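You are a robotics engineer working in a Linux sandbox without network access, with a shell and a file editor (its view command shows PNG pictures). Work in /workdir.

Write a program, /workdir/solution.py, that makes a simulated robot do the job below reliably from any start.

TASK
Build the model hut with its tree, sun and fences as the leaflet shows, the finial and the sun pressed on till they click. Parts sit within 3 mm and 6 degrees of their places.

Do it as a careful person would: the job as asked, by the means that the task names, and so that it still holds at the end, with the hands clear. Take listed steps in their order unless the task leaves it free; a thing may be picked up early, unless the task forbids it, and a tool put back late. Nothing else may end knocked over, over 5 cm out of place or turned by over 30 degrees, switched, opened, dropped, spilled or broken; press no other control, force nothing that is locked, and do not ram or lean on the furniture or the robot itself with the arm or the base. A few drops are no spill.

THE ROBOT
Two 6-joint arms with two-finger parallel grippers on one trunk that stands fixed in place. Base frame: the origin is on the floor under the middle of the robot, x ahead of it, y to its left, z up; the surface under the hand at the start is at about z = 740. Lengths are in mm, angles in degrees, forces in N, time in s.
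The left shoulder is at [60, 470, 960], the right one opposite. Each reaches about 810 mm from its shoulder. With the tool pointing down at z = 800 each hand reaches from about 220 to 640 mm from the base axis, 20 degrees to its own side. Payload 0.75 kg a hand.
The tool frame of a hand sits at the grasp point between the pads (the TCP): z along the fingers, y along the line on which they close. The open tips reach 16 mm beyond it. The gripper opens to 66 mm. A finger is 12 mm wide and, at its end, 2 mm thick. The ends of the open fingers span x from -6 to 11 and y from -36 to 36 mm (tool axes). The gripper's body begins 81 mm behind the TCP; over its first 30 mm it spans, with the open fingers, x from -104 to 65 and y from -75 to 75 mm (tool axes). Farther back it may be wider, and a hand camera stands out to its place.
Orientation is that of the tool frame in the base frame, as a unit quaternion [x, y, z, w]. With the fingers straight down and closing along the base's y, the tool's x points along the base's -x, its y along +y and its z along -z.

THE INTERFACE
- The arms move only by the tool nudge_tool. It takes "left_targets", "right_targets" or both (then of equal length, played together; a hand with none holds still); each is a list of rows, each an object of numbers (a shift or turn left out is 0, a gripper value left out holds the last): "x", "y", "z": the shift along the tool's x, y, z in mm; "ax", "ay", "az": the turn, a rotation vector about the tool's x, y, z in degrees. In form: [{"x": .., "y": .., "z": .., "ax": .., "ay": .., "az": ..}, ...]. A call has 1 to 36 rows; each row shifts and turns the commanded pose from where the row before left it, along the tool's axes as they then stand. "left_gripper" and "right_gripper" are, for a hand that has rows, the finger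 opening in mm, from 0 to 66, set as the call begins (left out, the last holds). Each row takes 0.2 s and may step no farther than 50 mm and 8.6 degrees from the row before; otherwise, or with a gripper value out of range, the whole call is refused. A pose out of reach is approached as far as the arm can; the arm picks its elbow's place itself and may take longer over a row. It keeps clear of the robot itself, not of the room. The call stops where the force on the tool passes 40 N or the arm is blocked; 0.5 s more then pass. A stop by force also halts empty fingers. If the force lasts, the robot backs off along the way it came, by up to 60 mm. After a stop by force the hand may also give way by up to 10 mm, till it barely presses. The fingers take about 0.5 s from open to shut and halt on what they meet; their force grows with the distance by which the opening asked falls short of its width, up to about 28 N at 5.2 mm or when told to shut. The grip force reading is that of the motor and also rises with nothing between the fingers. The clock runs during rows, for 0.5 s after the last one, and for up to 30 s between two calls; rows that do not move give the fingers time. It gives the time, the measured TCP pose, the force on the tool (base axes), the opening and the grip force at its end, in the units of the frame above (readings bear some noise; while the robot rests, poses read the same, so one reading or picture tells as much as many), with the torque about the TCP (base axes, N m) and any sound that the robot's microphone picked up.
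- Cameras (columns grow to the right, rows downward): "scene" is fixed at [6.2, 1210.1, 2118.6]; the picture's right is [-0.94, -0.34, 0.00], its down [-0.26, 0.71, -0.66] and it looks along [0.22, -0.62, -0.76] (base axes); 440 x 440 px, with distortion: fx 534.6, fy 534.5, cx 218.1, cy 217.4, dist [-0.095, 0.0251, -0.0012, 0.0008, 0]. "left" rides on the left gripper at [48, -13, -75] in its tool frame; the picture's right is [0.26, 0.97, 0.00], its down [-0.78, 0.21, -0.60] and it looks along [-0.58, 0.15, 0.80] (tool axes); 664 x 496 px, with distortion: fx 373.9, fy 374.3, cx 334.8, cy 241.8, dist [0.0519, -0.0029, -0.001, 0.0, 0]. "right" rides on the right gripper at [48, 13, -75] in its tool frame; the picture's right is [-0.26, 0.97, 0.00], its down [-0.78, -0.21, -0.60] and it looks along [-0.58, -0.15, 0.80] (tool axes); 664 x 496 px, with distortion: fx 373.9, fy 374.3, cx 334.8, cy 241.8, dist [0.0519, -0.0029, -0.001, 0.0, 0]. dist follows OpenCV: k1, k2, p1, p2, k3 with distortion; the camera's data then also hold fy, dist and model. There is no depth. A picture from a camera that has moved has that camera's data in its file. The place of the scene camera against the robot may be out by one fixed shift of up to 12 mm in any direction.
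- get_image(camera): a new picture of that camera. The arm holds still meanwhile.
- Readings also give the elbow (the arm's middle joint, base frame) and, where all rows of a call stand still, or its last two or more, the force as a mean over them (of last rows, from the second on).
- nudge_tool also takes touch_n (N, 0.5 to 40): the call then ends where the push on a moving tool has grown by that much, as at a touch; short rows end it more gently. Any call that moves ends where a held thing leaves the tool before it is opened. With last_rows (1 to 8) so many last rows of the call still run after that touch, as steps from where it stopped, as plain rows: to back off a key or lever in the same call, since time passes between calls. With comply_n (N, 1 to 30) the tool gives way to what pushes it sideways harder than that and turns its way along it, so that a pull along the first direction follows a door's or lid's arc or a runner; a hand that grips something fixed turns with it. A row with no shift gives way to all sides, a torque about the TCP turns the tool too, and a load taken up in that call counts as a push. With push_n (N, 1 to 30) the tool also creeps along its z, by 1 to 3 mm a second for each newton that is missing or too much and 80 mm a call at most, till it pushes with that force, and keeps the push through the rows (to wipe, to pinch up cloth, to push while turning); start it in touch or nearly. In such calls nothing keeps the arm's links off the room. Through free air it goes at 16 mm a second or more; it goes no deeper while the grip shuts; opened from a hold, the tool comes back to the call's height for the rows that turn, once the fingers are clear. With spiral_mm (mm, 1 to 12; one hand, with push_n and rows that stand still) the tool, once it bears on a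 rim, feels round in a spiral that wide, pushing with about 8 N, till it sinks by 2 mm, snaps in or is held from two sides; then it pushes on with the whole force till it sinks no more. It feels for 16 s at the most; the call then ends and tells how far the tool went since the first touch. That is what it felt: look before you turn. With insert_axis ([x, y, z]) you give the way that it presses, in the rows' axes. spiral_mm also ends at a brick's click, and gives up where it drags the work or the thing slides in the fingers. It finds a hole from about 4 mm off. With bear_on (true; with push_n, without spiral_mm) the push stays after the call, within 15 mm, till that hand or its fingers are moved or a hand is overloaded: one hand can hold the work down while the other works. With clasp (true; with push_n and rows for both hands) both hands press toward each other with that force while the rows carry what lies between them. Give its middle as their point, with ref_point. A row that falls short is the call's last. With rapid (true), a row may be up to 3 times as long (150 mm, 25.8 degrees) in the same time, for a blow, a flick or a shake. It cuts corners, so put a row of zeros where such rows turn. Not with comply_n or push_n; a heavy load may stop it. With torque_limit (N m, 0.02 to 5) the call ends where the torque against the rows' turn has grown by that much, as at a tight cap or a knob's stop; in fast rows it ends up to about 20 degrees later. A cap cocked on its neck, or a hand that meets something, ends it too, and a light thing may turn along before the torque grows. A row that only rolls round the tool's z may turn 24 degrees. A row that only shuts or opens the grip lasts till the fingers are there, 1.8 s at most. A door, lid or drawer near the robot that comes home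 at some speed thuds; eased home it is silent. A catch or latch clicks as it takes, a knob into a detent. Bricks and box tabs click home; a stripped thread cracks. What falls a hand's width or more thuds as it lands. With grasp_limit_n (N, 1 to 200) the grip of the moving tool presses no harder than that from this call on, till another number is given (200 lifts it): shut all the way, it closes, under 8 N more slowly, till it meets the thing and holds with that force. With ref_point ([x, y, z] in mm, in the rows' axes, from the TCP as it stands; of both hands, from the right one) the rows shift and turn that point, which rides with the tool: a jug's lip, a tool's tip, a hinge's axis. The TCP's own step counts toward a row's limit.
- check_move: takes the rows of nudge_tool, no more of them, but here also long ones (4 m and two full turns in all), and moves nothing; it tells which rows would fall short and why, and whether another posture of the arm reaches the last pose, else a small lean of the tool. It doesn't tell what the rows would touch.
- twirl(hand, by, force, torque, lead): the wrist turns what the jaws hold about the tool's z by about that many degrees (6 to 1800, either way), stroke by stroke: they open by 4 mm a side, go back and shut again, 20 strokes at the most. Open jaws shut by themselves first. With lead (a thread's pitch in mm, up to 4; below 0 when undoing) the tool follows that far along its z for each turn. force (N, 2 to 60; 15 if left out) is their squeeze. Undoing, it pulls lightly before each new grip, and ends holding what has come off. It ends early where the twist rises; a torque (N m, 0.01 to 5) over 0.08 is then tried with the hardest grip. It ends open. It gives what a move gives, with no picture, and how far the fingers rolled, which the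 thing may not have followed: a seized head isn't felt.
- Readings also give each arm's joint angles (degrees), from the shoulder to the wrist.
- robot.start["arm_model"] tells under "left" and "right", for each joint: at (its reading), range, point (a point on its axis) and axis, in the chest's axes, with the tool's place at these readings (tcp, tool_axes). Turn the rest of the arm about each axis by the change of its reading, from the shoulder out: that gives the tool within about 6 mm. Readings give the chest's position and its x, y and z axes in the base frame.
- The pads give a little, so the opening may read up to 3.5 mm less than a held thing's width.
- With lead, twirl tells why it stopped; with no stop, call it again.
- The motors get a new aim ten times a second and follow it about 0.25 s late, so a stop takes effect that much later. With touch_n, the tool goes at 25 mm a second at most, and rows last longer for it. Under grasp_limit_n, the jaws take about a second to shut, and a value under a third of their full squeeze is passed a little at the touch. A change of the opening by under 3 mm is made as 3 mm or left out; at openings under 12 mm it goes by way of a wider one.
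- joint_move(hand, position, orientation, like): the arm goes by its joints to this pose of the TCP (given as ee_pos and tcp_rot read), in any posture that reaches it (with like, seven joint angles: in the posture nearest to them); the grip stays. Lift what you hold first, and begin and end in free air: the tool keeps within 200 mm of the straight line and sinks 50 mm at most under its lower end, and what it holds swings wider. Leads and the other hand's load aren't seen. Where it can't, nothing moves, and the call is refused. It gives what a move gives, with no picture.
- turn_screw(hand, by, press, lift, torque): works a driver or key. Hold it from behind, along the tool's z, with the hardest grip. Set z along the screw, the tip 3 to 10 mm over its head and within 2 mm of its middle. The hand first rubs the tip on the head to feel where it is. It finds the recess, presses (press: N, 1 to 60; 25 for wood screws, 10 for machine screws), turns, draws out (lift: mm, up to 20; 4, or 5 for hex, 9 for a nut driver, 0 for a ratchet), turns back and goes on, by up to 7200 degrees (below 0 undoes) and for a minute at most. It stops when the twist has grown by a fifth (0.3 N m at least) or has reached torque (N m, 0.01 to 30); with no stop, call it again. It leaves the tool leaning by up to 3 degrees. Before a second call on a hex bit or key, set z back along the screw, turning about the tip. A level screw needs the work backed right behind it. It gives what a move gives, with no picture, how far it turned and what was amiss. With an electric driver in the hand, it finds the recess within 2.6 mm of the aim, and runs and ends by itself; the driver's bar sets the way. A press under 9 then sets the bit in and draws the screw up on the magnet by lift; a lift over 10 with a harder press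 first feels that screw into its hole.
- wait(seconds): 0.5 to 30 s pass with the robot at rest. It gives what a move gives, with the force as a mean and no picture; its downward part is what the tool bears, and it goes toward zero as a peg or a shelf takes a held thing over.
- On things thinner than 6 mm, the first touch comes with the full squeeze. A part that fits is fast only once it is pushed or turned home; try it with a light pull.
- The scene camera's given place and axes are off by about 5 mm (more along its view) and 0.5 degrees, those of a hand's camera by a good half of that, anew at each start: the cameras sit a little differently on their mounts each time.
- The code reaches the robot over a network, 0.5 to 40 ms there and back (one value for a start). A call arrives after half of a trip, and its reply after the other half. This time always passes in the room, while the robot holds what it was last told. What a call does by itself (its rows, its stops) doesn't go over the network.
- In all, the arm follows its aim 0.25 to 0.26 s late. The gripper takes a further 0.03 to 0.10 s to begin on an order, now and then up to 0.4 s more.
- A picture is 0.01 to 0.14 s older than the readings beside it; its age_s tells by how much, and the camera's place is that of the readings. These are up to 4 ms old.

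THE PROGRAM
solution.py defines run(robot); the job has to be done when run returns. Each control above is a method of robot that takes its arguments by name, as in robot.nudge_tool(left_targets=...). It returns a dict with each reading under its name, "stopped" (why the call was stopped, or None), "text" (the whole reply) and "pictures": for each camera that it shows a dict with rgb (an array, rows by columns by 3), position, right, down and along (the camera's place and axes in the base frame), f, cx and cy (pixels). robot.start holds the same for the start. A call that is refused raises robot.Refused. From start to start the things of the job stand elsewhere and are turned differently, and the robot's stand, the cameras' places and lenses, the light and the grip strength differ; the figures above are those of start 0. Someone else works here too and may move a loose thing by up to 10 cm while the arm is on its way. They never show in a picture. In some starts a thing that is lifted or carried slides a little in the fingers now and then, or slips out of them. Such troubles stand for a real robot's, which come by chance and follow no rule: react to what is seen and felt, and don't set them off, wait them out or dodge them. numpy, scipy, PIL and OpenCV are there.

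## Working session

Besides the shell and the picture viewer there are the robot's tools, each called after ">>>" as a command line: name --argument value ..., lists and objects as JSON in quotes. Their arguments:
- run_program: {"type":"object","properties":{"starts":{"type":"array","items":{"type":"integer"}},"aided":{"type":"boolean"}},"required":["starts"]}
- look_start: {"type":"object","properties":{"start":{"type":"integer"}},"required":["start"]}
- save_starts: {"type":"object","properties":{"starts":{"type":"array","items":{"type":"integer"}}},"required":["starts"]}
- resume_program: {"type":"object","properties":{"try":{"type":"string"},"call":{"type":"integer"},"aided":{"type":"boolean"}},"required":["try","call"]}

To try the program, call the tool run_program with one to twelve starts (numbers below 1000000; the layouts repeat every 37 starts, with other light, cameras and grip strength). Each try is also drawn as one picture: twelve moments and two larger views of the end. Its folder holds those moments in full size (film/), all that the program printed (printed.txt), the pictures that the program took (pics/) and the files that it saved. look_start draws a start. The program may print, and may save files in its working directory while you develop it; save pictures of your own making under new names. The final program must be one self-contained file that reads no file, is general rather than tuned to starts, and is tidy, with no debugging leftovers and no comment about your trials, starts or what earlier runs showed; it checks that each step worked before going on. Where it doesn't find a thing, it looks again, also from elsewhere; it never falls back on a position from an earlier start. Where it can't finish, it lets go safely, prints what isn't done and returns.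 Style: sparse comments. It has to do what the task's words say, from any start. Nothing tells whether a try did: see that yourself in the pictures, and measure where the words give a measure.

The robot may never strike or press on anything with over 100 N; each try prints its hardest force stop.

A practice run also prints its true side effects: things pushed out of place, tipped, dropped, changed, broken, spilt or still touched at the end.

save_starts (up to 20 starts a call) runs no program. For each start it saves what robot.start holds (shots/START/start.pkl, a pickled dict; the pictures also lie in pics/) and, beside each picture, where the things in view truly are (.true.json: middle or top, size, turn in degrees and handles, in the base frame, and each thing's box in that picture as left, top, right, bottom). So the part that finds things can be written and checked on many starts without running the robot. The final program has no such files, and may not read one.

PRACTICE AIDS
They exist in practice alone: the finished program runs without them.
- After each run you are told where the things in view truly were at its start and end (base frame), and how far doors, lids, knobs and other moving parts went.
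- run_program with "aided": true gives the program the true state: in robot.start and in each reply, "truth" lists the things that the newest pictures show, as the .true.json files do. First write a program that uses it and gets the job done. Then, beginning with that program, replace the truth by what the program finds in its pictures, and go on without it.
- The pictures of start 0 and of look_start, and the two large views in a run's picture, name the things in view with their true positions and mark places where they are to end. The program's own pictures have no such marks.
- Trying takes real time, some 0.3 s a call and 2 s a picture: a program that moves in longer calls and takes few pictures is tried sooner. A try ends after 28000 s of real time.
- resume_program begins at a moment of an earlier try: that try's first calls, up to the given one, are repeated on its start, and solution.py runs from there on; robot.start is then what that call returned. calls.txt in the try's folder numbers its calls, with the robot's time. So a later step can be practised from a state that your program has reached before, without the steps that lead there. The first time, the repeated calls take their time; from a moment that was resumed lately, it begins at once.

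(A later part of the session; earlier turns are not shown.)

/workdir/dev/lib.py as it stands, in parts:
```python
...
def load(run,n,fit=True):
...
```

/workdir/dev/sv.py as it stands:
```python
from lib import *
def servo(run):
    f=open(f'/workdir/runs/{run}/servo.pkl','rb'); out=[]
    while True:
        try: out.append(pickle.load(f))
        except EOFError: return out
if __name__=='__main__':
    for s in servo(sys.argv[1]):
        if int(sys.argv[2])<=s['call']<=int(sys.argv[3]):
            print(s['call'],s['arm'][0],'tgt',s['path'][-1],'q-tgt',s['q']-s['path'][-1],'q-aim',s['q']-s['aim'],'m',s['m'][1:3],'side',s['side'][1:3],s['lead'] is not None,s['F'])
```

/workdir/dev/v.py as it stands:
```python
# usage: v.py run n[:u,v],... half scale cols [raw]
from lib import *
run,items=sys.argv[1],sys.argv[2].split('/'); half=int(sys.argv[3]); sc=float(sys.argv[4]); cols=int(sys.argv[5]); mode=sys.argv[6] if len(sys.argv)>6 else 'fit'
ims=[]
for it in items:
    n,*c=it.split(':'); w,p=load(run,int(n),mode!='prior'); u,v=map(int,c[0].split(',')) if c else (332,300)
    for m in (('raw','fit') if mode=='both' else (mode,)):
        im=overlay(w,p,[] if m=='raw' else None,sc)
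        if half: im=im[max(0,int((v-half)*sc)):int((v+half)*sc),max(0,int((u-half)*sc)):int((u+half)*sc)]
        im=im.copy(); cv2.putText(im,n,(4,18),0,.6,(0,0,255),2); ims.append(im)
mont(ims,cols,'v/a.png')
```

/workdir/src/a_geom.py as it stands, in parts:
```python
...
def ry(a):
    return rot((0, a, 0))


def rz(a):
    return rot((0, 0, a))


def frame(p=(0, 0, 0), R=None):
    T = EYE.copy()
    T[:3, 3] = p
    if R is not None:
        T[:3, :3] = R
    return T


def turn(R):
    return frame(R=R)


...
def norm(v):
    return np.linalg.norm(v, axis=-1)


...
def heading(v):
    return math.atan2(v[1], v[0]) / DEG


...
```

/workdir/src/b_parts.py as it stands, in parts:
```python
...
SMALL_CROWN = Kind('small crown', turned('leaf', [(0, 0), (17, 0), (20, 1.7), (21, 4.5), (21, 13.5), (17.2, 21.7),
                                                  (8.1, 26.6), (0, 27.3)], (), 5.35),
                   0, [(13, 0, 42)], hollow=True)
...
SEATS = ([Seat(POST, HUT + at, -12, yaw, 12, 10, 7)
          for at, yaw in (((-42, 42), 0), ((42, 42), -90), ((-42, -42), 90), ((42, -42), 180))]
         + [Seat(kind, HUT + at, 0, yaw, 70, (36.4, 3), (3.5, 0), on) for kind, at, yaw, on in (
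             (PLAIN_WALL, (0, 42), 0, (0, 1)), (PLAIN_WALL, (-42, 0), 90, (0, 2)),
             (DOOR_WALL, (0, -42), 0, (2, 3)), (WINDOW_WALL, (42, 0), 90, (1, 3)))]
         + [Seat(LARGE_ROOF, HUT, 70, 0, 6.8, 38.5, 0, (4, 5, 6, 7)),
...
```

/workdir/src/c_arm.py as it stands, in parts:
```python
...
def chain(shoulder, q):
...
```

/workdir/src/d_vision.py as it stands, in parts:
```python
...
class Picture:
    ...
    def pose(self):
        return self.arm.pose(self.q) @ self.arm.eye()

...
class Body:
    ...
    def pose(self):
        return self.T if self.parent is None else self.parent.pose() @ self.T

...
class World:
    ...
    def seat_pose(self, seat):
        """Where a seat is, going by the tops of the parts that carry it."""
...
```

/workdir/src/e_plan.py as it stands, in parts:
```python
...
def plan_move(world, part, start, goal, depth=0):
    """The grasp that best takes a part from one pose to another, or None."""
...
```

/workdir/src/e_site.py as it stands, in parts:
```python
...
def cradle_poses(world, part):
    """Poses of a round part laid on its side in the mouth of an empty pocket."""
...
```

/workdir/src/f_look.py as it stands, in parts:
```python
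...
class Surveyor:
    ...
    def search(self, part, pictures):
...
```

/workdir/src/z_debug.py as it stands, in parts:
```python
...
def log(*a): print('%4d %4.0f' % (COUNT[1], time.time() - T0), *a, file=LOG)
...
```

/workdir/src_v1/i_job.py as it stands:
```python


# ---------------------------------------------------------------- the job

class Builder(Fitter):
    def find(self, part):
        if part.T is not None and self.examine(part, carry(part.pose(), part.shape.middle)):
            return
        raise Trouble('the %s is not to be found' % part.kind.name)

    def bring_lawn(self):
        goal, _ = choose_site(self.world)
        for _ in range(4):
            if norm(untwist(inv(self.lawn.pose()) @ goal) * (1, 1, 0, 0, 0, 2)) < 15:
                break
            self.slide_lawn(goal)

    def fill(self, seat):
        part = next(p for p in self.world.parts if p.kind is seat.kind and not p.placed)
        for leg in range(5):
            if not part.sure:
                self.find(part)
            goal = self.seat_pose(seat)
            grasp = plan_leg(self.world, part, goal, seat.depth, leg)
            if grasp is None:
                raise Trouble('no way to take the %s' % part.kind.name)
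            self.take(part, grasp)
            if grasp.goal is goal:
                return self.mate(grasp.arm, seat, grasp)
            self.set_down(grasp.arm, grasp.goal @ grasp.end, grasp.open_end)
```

```bash
cd /workdir; awk '$1>=1017' runs/047_start99/log.txt | grep '   pic' | cut -c1-120 | awk 'NR%1==0' | head -70; python dev/v.py 047_start99 229/230/231/232/233/234/235/236/245/246/247/248 200 0.9 4 fit
```

```text
1019 2262    pic 230 l law:90 tra:98 fen:56
1019 2262    pic 230 l law:28 tra:97 fen:59
1019 2263    pic 230 l law:28 tra:97 fen:62
1025 2284    pic 231 r law:80 tra:99 fen:25 pos:68 dw:86
1025 2285    pic 232 l law:96 tra:100 fen:52 pos:91
1025 2285    pic 231 r law:82 tra:99 fen:45 pos:68 dw:86
1025 2285    pic 232 l law:93 tra:100 fen:69
1025 2285    pic 231 r law:80 tra:99 fen:61 pos:68 dw:86
1025 2286    pic 232 l law:74 tra:100 fen:28
1032 2304    pic 233 r law:82 tra:100 fen:83 pos:67 dw:88
1032 2304    pic 234 l law:64 tra:100 fen:32 pos:80
1032 2305    pic 233 r law:82 tra:99 fen:82 pos:68 dw:81
1032 2305    pic 234 l law:72 tra:100 fen:50 pos:57
1032 2305    pic 233 r law:81 tra:99 fen:91 pos:68 dw:79
1032 2305    pic 234 l law:71 tra:100 fen:45 pos:56
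1036 2315    pic 235 r law:80 tra:100 fen:89 pos:48 dw:89
1036 2315    pic 236 l law:93 tra:100 fen:48 pos:95
1036 2315    pic 235 r law:80 tra:99 fen:90 pos:48 dw:89
1036 2316    pic 236 l law:95 tra:100 fen:45 pos:95
1036 2316    pic 235 r law:80 tra:99 fen:87 pos:48 dw:89
1036 2316    pic 236 l law:83 tra:100 fen:66 pos:100
1041 2328    pic 237 l law:71 tra:100 tra:95
1044 2332    pic 238 l law:93 tra:71
1044 2333    pic 237 l law:71 tra:100 tra:98 fin:91 lr:96 mr:72 sr:70
1044 2333    pic 238 l law:95 tra:72 fin:100 pos:92 pos:97 pw:100 pos:84 dw:96 lr:87 mr:85 sr:91
1044 2333    pic 237 l law:70 tra:100 tra:98 fin:91 lr:97 mr:73 sr:72
1044 2334    pic 238 l law:95 tra:69 fin:100 pos:92 pos:97 pw:100 pos:84 dw:99 lr:87 mr:88 sr:90
1047 2339    pic 239 l law:94 tra:42
1050 2347    pic 240 l law:88 tra:98 tra:100
1050 2347    pic 239 l law:94 tra:42 sc:100 ww:100 tru:100 lc:97
1050 2347    pic 240 l law:87 tra:100 tra:100 sc:92 ww:99 tru:95 lc:93
1053 2352    pic 241 l law:100 tra:100
1056 2358    pic 242 l law:95
1056 2359    pic 241 l law:98 tra:100 sun:100 pol:72
1056 2359    pic 242 l law:96 sun:100 pol:97
1056 2359    pic 241 l law:98 tra:100 sun:100 pol:75
1056 2359    pic 242 l law:95 sun:100 pol:97
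1059 2366    pic 243 l law:95 tra:100 tra:100
1062 2371    pic 244 l law:98 tra:100
1062 2371    pic 243 l law:94 tra:100 tra:100 fen:84 pos:98 dw:96
1062 2372    pic 244 l law:98 tra:100 fen:91 pos:48 dw:83
1065 2375    pic 245 l law:94 tra:100 tra:100
1068 2382    pic 246 l law:72 tra:100
1068 2382    pic 245 l law:95 tra:100 tra:100 fen:34 pos:94 dw:91
1068 2382    pic 246 l law:78 tra:100 fen:91 pos:87 dw:68
1068 2383    pic 245 l law:95 tra:100 tra:100 fen:50 pos:94 dw:91
1068 2383    pic 246 l law:77 tra:99 fen:94 pos:87 dw:65
1068 2383    pic 245 l law:95 tra:100 tra:100 fen:87 pos:94 dw:95
1068 2384    pic 246 l law:73 tra:100 fen:15 pos:83 dw:58
1071 2390    pic 247 l law:75 tra:100
1074 2396    pic 248 l law:95 tra:100 tra:70
1078 2404    pic 249 l law:79 tra:96
```

View /workdir/v/a.png

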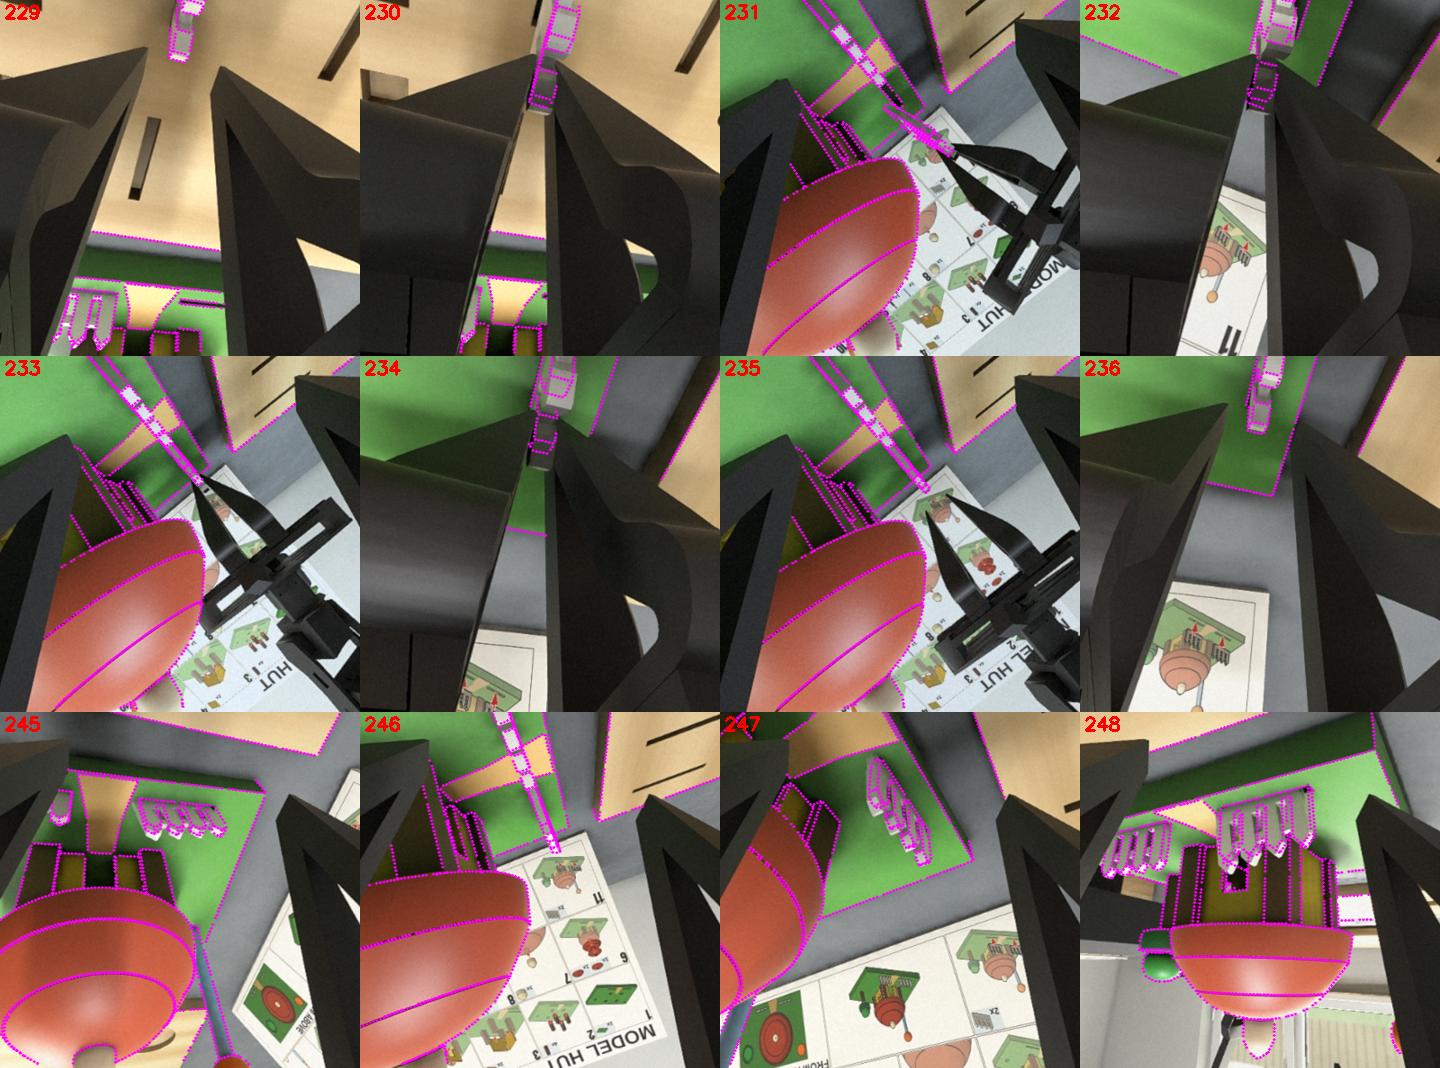

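```bash
cd /workdir; cat dev/v.py; python dev/v.py 047_start99 229:310,60/230:310,110/232:310,110/247/248/249 110 2 3 prior
```

```text
# usage: v.py run n[:u,v],... half scale cols [raw]
from lib import *
run,items=sys.argv[1],sys.argv[2].split('/'); half=int(sys.argv[3]); sc=float(sys.argv[4]); cols=int(sys.argv[5]); mode=sys.argv[6] if len(sys.argv)>6 else 'fit'
ims=[]
for it in items:
    n,*c=it.split(':'); w,p=load(run,int(n),mode!='prior'); u,v=map(int,c[0].split(',')) if c else (332,300)
    for m in (('raw','fit') if mode=='both' else (mode,)):
        im=overlay(w,p,[] if m=='raw' else None,sc)
        if half: im=im[max(0,int((v-half)*sc)):int((v+half)*sc),max(0,int((u-half)*sc)):int((u+half)*sc)]
        im=im.copy(); cv2.putText(im,n,(4,18),0,.6,(0,0,255),2); ims.append(im)
mont(ims,cols,'v/a.png')
```

View /workdir/v/a.png

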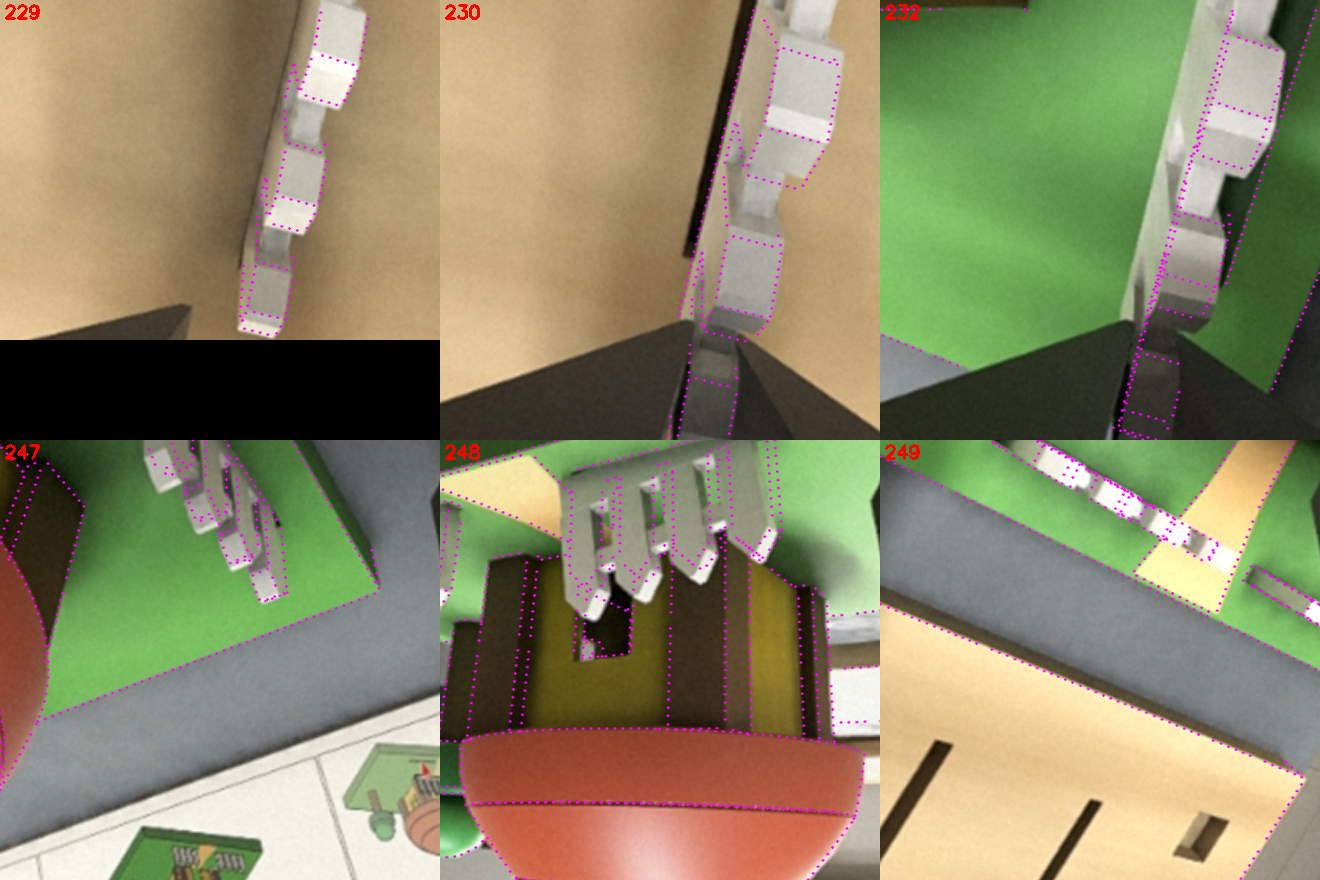

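```bash
cd /workdir/dev; cat > sv7.py <<'EOF'
from sv import *
import re
for b in sys.argv[1:]:
    rows=[];fails={};tot={};ready=[]
    for run in sorted(glob.glob('/workdir/runs/%s_*'%b)):
        for s in servo(os.path.basename(run)):
            if s['lead'] is None and s['rest'] and s['done']:
                sh=np.array([60,470*(1 if s['arm']=='left' else -1),960.])
                e=chain(sh,s['q'])[6][:3,3]-chain(sh,s['path'][-1])[6][:3,3]
                rows.append((*np.abs(s['q']-s['path'][-1]),norm(e[:2]),abs(e[2]),norm(s['path'][-1]-s['q0'])))
        prev=None
        L=[l for l in open(run+'/log.txt') if '   pic' not in l]
        for l in L:
            m=re.search(r'ENTER (\w+) (\w+)',l)
            if m: tot[m[1]]=tot.get(m[1],0)+1; fails[m[1]]=fails.get(m[1],0)+(m[2]=='False')
    R=np.array(rows); print(b,len(R),{k:'%d/%d'%(fails[k],tot[k]) for k in tot if fails[k]})
    for lo,hi in ((0,0.5),(0.5,1.5),(1.5,5),(5,15),(15,999)):
        m=(R[:,8]>=lo)&(R[:,8]<hi); print('   move',lo,hi,m.sum(),'med',np.median(R[m,:8],0),'p90',np.percentile(R[m,:8],90,axis=0))
EOF
python sv7.py 039 041 043 047; awk '$1>=105 && $1<=122' ../runs/047_start90/log.txt | grep -v '   pic' | cut -c1-170; python sv.py 047_start90 105 122
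```

```text
039 5796 {'pos': '5/53', 'pw': '15/39', 'mr': '1/12', 'sc': '1/12', 'sun': '60/70', 'fen': '16/36'}
   move 0 0.5 841 med [0.04 0.08 0.12 0.1  0.13 0.11 0.74 0.76] p90 [0.12 0.22 0.4  0.28 0.37 0.33 1.44 2.12]
   move 0.5 1.5 1291 med [0.05 0.1  0.17 0.13 0.18 0.14 0.92 0.93] p90 [0.13 0.27 0.68 0.35 0.43 0.39 2.41 4.16]
   move 1.5 5 838 med [0.05 0.16 0.39 0.18 0.22 0.18 1.99 2.05] p90 [ 0.17  0.52  2.06  0.51  0.58  0.51  5.96 10.29]
   move 5 15 659 med [0.06 0.2  0.24 0.13 0.2  0.15 1.15 1.6 ] p90 [0.2  0.52 0.84 0.35 0.51 0.44 2.82 5.64]
   move 15 999 2167 med [0.24 0.48 0.36 0.51 0.28 0.43 2.49 2.43] p90 [1.04 1.21 1.   1.22 0.73 1.21 6.33 6.44]
041 5130 {'pos': '5/53', 'mr': '2/14', 'fin': '1/13', 'sc': '18/30', 'fen': '9/33'}
   move 0 0.5 875 med [0.05 0.09 0.13 0.1  0.15 0.13 0.74 0.74] p90 [0.13 0.23 0.38 0.27 0.38 0.32 1.45 2.18]
   move 0.5 1.5 1108 med [0.05 0.11 0.17 0.12 0.17 0.15 0.85 0.88] p90 [0.14 0.31 0.5  0.34 0.46 0.4  1.83 2.81]
   move 1.5 5 653 med [0.07 0.16 0.3  0.14 0.21 0.17 1.34 1.47] p90 [ 0.18  0.4   1.93  0.37  0.54  0.45  6.28 14.63]
   move 5 15 603 med [0.06 0.21 0.25 0.13 0.21 0.16 1.14 1.63] p90 [0.18 0.57 0.77 0.33 0.57 0.45 2.43 4.91]
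   move 15 999 1891 med [0.12 0.49 0.32 0.18 0.23 0.25 1.94 3.34] p90 [0.4  1.33 0.88 0.54 0.61 0.7  4.39 8.83]
043 3188 {'pos': '2/34', 'mr': '6/14', 'sun': '10/17', 'fen': '3/17'}
   move 0 0.5 566 med [0.05 0.08 0.13 0.1  0.14 0.11 0.75 0.82] p90 [0.11 0.23 0.36 0.29 0.4  0.34 1.47 2.29]
   move 0.5 1.5 713 med [0.05 0.1  0.16 0.12 0.17 0.15 0.78 0.95] p90 [0.13 0.29 0.48 0.32 0.46 0.39 1.58 3.11]
   move 1.5 5 332 med [0.06 0.13 0.2  0.12 0.18 0.13 0.97 1.2 ] p90 [0.16 0.37 0.56 0.35 0.47 0.43 1.89 4.43]
   move 5 15 366 med [0.06 0.21 0.21 0.12 0.2  0.16 1.1  1.66] p90 [0.18 0.54 0.59 0.31 0.53 0.45 2.04 4.77]
   move 15 999 1211 med [0.08 0.27 0.2  0.12 0.15 0.16 1.28 2.27] p90 [0.24 1.06 0.56 0.37 0.4  0.42 2.54 5.01]
047 4045 {'pos': '9/49', 'ww': '2/12', 'fin': '1/11', 'fen': '11/29'}
   move 0 0.5 700 med [0.05 0.08 0.13 0.11 0.14 0.12 0.76 0.69] p90 [0.13 0.23 0.4  0.29 0.39 0.37 1.54 1.97]
   move 0.5 1.5 840 med [0.05 0.1  0.15 0.12 0.17 0.15 0.75 0.68] p90 [0.13 0.27 0.45 0.32 0.43 0.43 1.46 2.08]
   move 1.5 5 433 med [0.06 0.11 0.17 0.11 0.19 0.17 0.78 0.66] p90 [0.16 0.32 0.51 0.3  0.47 0.39 1.58 2.57]
   move 5 15 469 med [0.06 0.14 0.21 0.12 0.18 0.17 0.96 0.9 ] p90 [0.19 0.37 0.54 0.34 0.47 0.47 1.79 2.34]
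   move 15 999 1603 med [0.07 0.14 0.18 0.12 0.16 0.16 0.96 0.95] p90 [0.2  0.36 0.5  0.37 0.4  0.39 1.9  2.56]
 110  322  sight 0.96 hold [-18.29  -0.13 -52.94] rel [-0.52 -1.23 33.8  -7.2   6.65 -0.86] seat [0. 0. 0.] pic 30
 111  323     at [-2.1  -1.9  19.26 -7.31  6.9   0.15] err [-0.45 -0.25 -0.17] F [2.3, -2.0, 3.5]
 112  324     at [-2.13 -2.3  16.26 -7.23  6.98  0.16] err [-0.48 -0.65 -0.18] F [8.1, -7.7, -1.3]
 113  324     at [-0.07 -1.81 13.71 -6.9   7.04 -0.18] err [ 1.58 -0.16 -2.72] F [12.1, -12.8, -3.0]
 114  325     at [-0.41 -3.09 13.54 -7.14  6.93 -0.03] err [ 1.25 -1.44 -2.89] F [-11.8, 11.2, 0.3]
 115  326     at [-1.39 -2.47 16.05 -7.15  7.06  0.16] err [ 0.26 -0.82 -0.38] F [-10.5, 12.3, -0.9]
 116  327     at [-1.66 -1.99 16.63 -7.15  6.9   0.14] err [-0.01 -0.34  0.2 ] F [-11.0, 10.7, -0.4]
 117  330     at [-2.69  1.21 12.27  0.28  0.57  0.29] err [-3.99 -0.09  7.27] F [-9.6, 8.9, 4.4]
 118  332     at [-2.08  1.4  12.28  0.45  0.27  0.07] err [-2.08  1.4   5.01] F [-0.6, 1.5, 8.9]
 120  334  sight 0.91 hold [-18.46  -0.3  -52.88] rel [-3.09  2.19 11.98  0.14  0.23 -0.01] seat [0. 0. 0.] pic 32
 120  334  ENTER pos False [1. 1.] [7 7] [-3.09  2.19 11.98  0.14  0.23 -0.01]
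106 l tgt [-46.38  48.15  56.84  -5.92  59.41  49.97] q-tgt [ 0.    0.11 -0.24 -0.11  0.25  0.26] q-aim [ 0.15  0.37 -0.26  0.02  0.44  0.11] m [0. 0.] side [1. 1.] False [2.7, -2.4, 3.3]
108 r tgt [ 26.75  45.98  78.12  55.09  68.45 -54.04] q-tgt [ 0.19  0.3  -0.34 -0.52  0.1   0.58] q-aim [ 0.04  0.5   0.4  -0.65  0.29  0.73] m [0. 0.] side [ 1. -1.] False [-9.1, -4.2, 3.6]
111 l tgt [-46.45  49.4   57.84  -5.72  56.97  49.52] q-tgt [-0.04  0.32 -0.63  0.27  0.56 -0.35] q-aim [ 0.11  0.66 -0.81  0.06  0.92 -0.02] m [-0.07  0.17] side [1. 1.] False [2.3, -2.0, 3.5]
112 l tgt [-46.45  49.63  58.    -5.74  56.59  49.56] q-tgt [-0.    0.14 -0.27  0.24  0.26 -0.27] q-aim [ 0.04  2.55 -0.73  0.41  0.88 -0.4 ] m [-0.22  0.45] side [-0.44  1.  ] False [8.1, -7.7, -1.3]
113 l tgt [-46.45  49.63  58.    -5.74  56.59  49.56] q-tgt [-0.06 -0.16  0.88 -0.13 -0.78  0.24] q-aim [-0.03  3.07  0.29  0.15 -0.05 -0.01] m [-0.28  0.57] side [-1.  1.] False [12.1, -12.8, -3.0]
114 l tgt [-46.45  49.63  58.    -5.74  56.59  49.56] q-tgt [-0.   -0.08  0.71  0.03 -0.48  0.05] q-aim [-0.15  0.39  1.27 -0.01 -0.47  0.21] m [-0.21  0.18] side [ 1. -1.] False [-11.8, 11.2, 0.3]
115 l tgt [-46.45  49.63  58.    -5.74  56.59  49.56] q-tgt [-0.04 -0.12  0.29  0.23 -0.15 -0.28] q-aim [-0.19  0.32  1.17  0.27 -0.37 -0.09] m [-0.17 -0.14] side [ 1. -1.] False [-10.5, 12.3, -0.9]
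116 l tgt [-46.45  49.63  58.    -5.74  56.59  49.56] q-tgt [-0.01  0.08 -0.23  0.11  0.29 -0.22] q-aim [-0.22  0.47  0.78  0.44  0.01 -0.46] m [-0.12 -0.27] side [ 1. -1.] False [-11.0, 10.7, -0.4]
117 l tgt [-42.48  51.51  57.54 -18.14  57.14  57.65] q-tgt [ 0.18 -0.54 -0.34  0.23  0.21 -0.25] q-aim [-0.03 -0.11  0.56  0.62  0.06 -0.59] m [-0.15 -0.17] side [ 1. -1.] True [-9.6, 8.9, 4.4]
118 l tgt [-42.29  51.36  57.37 -18.12  57.49  57.73] q-tgt [ 0.1  -0.29 -0.33 -0.19  0.14  0.05] q-aim [-0.12  0.14 -0.18  0.2   0.37 -0.29] m [-0.15 -0.17] side [1. 1.] True [-0.6, 1.5, 8.9]
121 l tgt [-42.27  50.4   55.97 -17.86  59.17  57.14] q-tgt [ 0.21  0.11 -0.61 -0.16  0.43  0.31] q-aim [ 0.01  3.23  0.3  -0.03  0.28  0.27] m [-0.15 -0.17] side [-1. -1.] False [7.8, -6.6, -3.1]
```

```bash
cd /workdir/dev; cat > a_tmp.py <<'EOF'
from lib import *
w,p=load('047_start98',148,False)
part=next(b for b in w.parts if b.kind is SMALL_CROWN); start=part.pose(); print(start, heading(start[:3,2]), [a.shoulder for a in w.arms])
goal=w.seat_pose(SEATS[15])
t=time.time(); print('same',plan_move(w,part,start,start) and plan_move(w,part,start,start).cost,time.time()-t)
C=cradle_poses(w,part); print(len(C))
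for rest in C:
    a=plan_move(w,part,start,rest); b=a and plan_move(w,part,rest,frame(rest[:3,3])); print(rest[:3,3],round(heading(rest[:3,2])),a and a.cost,b and b.cost)
mouth=frame((501,-333,758+math.sqrt(42**2/4-100)))
for yaw in range(0,360,45):
    rest=mouth@turn(rz(yaw)@ry(92))@frame((0,0,-13))
    a=plan_move(w,part,start,rest); print(yaw,a and a.cost,[ (b.cost.round(1) if b else None) for b in [plan_move(w,part,mouth@turn(rz(yaw)@ry(t))@frame((0,0,-13)),frame(rest[:3,3])) for t in (80,92,104)]])
EOF
python a_tmp.py; cd ..; python dev/v.py 047_start98 143/144/145/146/147 130 1.6 3 fit; sed -n '/^FENCE/,+4p;/^SMALL_CROWN/,+3p;/^class Kind/,/^$/p;/^class Body/,/^class /p' src/b_parts.py src/d_vision.py
```

```text
[[  -0.27   -0.05    0.96  505.63]
 [  -0.2     0.98   -0.01 -333.65]
 [  -0.94   -0.2    -0.27  779.26]
 [   0.      0.      0.      1.  ]] -0.3633476682018186 [array([ 60., 470., 960.]), array([  60., -470.,  960.])]
same 7.273715950169848 0.6821589469909668
16
[375.05 344.32 776.92] -5 None None
[386.92 330.3  776.92] 85 None None
[400.95 342.17 776.92] 175 None None
[389.07 356.19 776.92] -95 None None
[379.69 400.13 776.92] -5 None None
[391.56 386.11 776.92] 85 None None
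[405.58 397.98 776.92] 175 None None
[393.71 412.   776.92] -95 None None
[384.32 455.94 776.92] -5 None None
[396.19 441.91 776.92] 85 None None
[410.21 453.79 776.92] 175 None None
[398.34 467.81 776.92] -95 None None
[388.95 511.74 776.92] -5 None None
[400.83 497.72 776.92] 85 None None
[414.85 509.59 776.92] 175 None None
[402.98 523.62 776.92] -95 None None
0 7.2803855885300415 [np.float64(3.5), np.float64(4.7), None]
45 7.286293930508306 [np.float64(3.4), np.float64(4.5), np.float64(7.5)]
90 7.334191730464885 [np.float64(2.6), np.float64(3.3), np.float64(4.2)]
135 7.427279976233827 [np.float64(2.8), np.float64(3.5), np.float64(4.4)]
180 8.282627710559325 [np.float64(4.7), np.float64(5.2), np.float64(5.9)]
225 7.6125917440674105 [np.float64(3.1), np.float64(3.7), np.float64(4.4)]
270 7.397209128728865 [np.float64(2.2), np.float64(2.8), np.float64(3.5)]
315 7.316383540003063 [np.float64(2.6), np.float64(3.4), np.float64(4.4)]
class Kind:
    """turns: how many ways round it looks the same (0 for all); holds: height, direction and width of each grip;
    seen: the support that a picture must give it; hollow: only its hole tells which way up it lies."""

FENCE = Kind('fence', fence_shape(), 2, [(30, 0, 6, x) for x in (-8.5, 8.5)] + [(35, 0, 6, x) for x in (-25.5, 25.5)] + [(31, 90, 62)])
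LARGE_ROOF = Kind('large roof', turned('red', [(0, 0), (76, 0), (71.4, 20.5), (0, 20.5)], (1, 2)).lathe(peg(18.4, 20.5, 36.5), (2,))
                  .lathe([(0, -7.5), (38.5, -7.5), (38.5, 0)], (1,)),
                  0, [(34.5, 0, 37)])
MEDIUM_ROOF = Kind('medium roof', turned('red', [(0, 0), (70.1, 0), (70.6, 1.3), (52.4, 22.8), (0, 22.8)], (1, 3), 18.7)
SMALL_CROWN = Kind('small crown', turned('leaf', [(0, 0), (17, 0), (20, 1.7), (21, 4.5), (21, 13.5), (17.2, 21.7),
                                                  (8.1, 26.6), (0, 27.3)], (), 5.35),
                   0, [(13, 0, 42)], hollow=True)
SUN = Kind('sun', turned('orange', [(0, 0)] + cap(10.5, 0, 30.3, 14), (1,), 3.9), 0, [(13.3, 0, 34)], hollow=True)
class Body:
    def __init__(self, kind, at=None, parent=None, T=None):
        self.kind, self.shape, self.at, self.parent, self.T = kind, kind.shape, at, parent, T
        self.sure = False

    def pose(self):
        return self.T if self.parent is None else self.parent.pose() @ self.T

    def middle(self):
        return carry(self.pose(), self.shape.middle)

    def misfit(self, T):
        """How far the body is from a pose, as a share of the 3 mm and 6 degrees that are allowed."""
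        off = inv(T) @ self.pose()
        turned_by = min(norm(rotvec((off @ spin)[:3, :3])) for spin in self.kind.spins) if self.kind.turns else angle(off[:3, 2], UP)
        return max(norm(carry(off, self.shape.middle) - self.shape.middle) / 3, turned_by / 6)

    def jacobian(self, size):
        J = np.zeros((6, size)) if self.parent is None else self.parent.jacobian(size)
        if self.at:
            J[:, self.at] += adjoint(self.pose())
        return J


class World:
```

View /workdir/v/a.png

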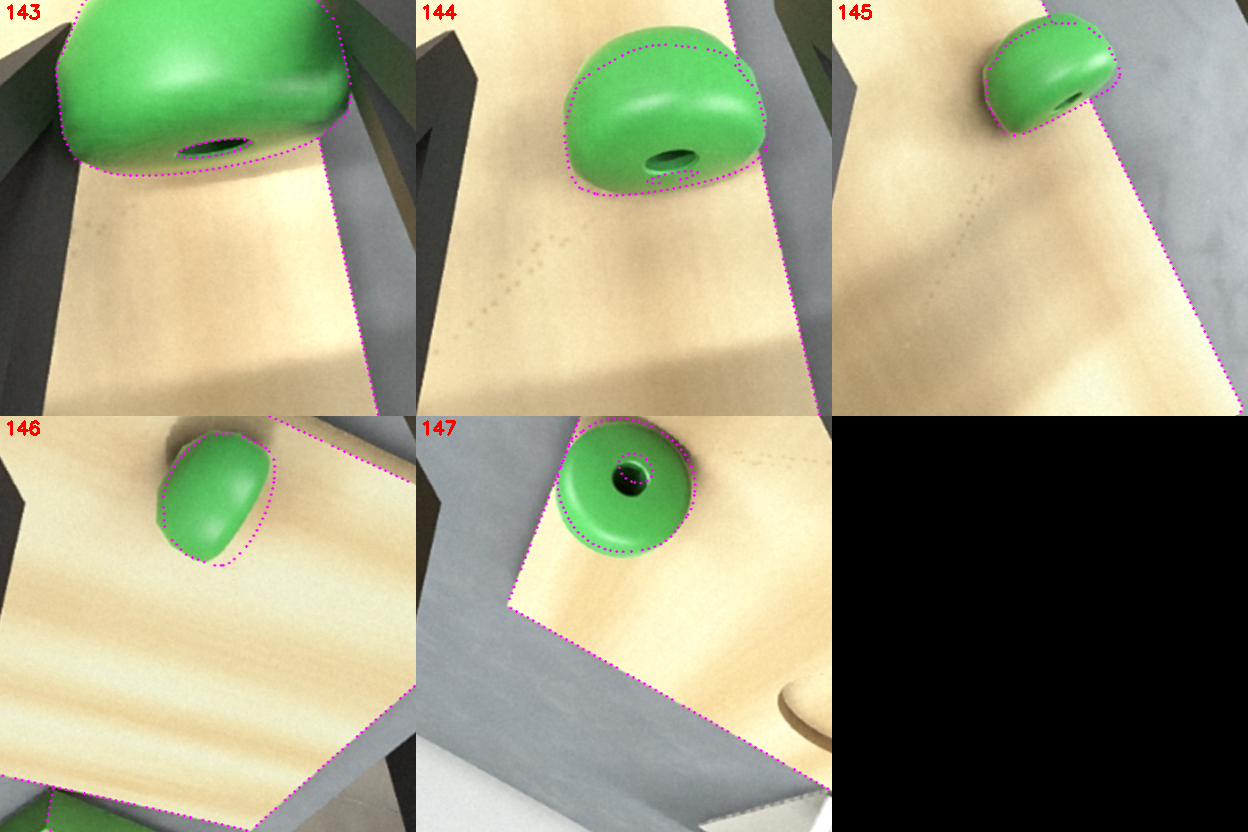

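```bash
cd /workdir; wc src/*; cat src/i_job.py
```

```text
   237    991   7386 src/a_geom.py
   135   1124   7993 src/b_parts.py
   272   1722  12638 src/c_arm.py
   483   3372  26702 src/d_vision.py
   171   1239   9722 src/d_weigh.py
   209   1393  10217 src/e_plan.py
   161   1168   8650 src/e_site.py
   217   1243  10622 src/f_look.py
   170    925   8190 src/g_hand.py
   270   1671  14069 src/h_mate.py
   100    361   3958 src/i_job.py
     0      0      0 src/t_all.py
    27    194   1660 src/t_exp.py
    41    380   3125 src/t_ins.py
    32    279   2396 src/t_insp.py
    23     59   1035 src/t_micro.py
     1      3     62 src/t_res.py
    33    314   2049 src/t_survey.py
   130   1165   9420 src/z_debug.py
  2712  17603 139894 total


# ---------------------------------------------------------------- the job

class Builder(Fitter):
    def __init__(self, robot):
        super().__init__(robot)
        self.slides_left, self.locked = 5, {}

    def bring_lawn(self):
        """Slides the lawn to where every seat is in reach."""
        goal = choose_site(self.world)
        while self.slides_left and slide_length(self.lawn.pose(), goal) > 15:
            self.slides_left -= 1
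            self.slide_lawn(goal)
        self.slides_left = 0

    def fill(self, seat):
        world = self.world
        self.locked.pop(seat, None)
        part = min((p for p in world.loose() if p.kind is seat.kind), key=lambda p: (not p.sure, p.parent is not None))
        for leg in range(5):
            if part.T is None or (part.kind is SUN or not part.sure) and not self.examine(part, part.middle()):
                raise Trouble('the %s is not to be seen' % part.kind.name)
            goal = world.seat_pose(seat)
            grasp = plan_leg(world, part, goal, seat.depth, leg)
            if grasp is None:
                if self.uncover(part):
                    continue
                part.sure = False
                raise Trouble('no way to take the %s' % part.kind.name)
            self.take(part, grasp)
            if grasp.goal is goal:
                return self.mate(grasp.arm, seat, grasp)
            self.set_down(grasp.arm, grasp.goal @ grasp.end, grasp.open_end)
        raise Trouble('the %s cannot be brought to its seat' % part.kind.name)

    def build(self):
        world = self.world
        for arm in self.arms:
            self.withdraw(arm)
        self.survey()
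        for arm in self.arms:
            if arm.held:
                self.park(arm.other)
                self.put_away(arm)
                self.survey()
        if not world.filled and self.slides_left:
            self.bring_lawn()
        for seat in SEATS:
            if not self.adopt(seat):
                self.fill(seat)
            if seat.clicks and seat not in self.locked:
                self.locked[seat] = self.lock(seat)
            if not seat.kind.turns and self.lean(seat) is not None:
                self.straighten(seat)
        self.inspect()

    def inspect(self):
        for seat in SEATS:
            if seat.kind is FENCE:
                self.measure(seat)
            elif seat.kind in (FINIAL, SMALL_CROWN, SUN):
                self.straighten(seat)

    def finish(self):
        for arm in self.arms:
            try:
                self.withdraw(arm)
                if arm.held:
                    self.reaches(arm, arm.joints(raised(self.world.trays[arm.side].pose(), 220) @ turn(DOWN)))
                    arm.send([raised(arm.command, -300)], touch_n=12)
                    self.let_go(arm, min(66, arm.gap + 12), 50)
                self.park(arm)
            except (Trouble, self.robot.Refused) as trouble:
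                print('The %s hand stays where it is: %s.' % (arm.side, trouble))

    def report(self):
        world, faults = self.world, []
        for seat in SEATS:
            if seat not in world.filled:
                faults.append('a %s is not in place' % seat.kind.name)
            elif world.filled[seat].misfit(self.lawn.pose() @ seat.T) > 1:
                faults.append('a %s sits askew' % seat.kind.name)
            elif seat.clicks and not self.locked.get(seat):
                faults.append('the %s was not seen to click' % seat.kind.name)
        print('Not done: %s.' % '; '.join(faults) if faults else 'The model is built.')


def run(robot):
    builder, setbacks = Builder(robot), []
    while len(setbacks) < 20 and setbacks.count(len(builder.world.filled)) < 6:
        try:
            builder.build()
            break
        except Exception as trouble:
            print('Looking again: %s.' % trouble)
            setbacks.append(len(builder.world.filled))
    builder.finish()
    builder.report()
```

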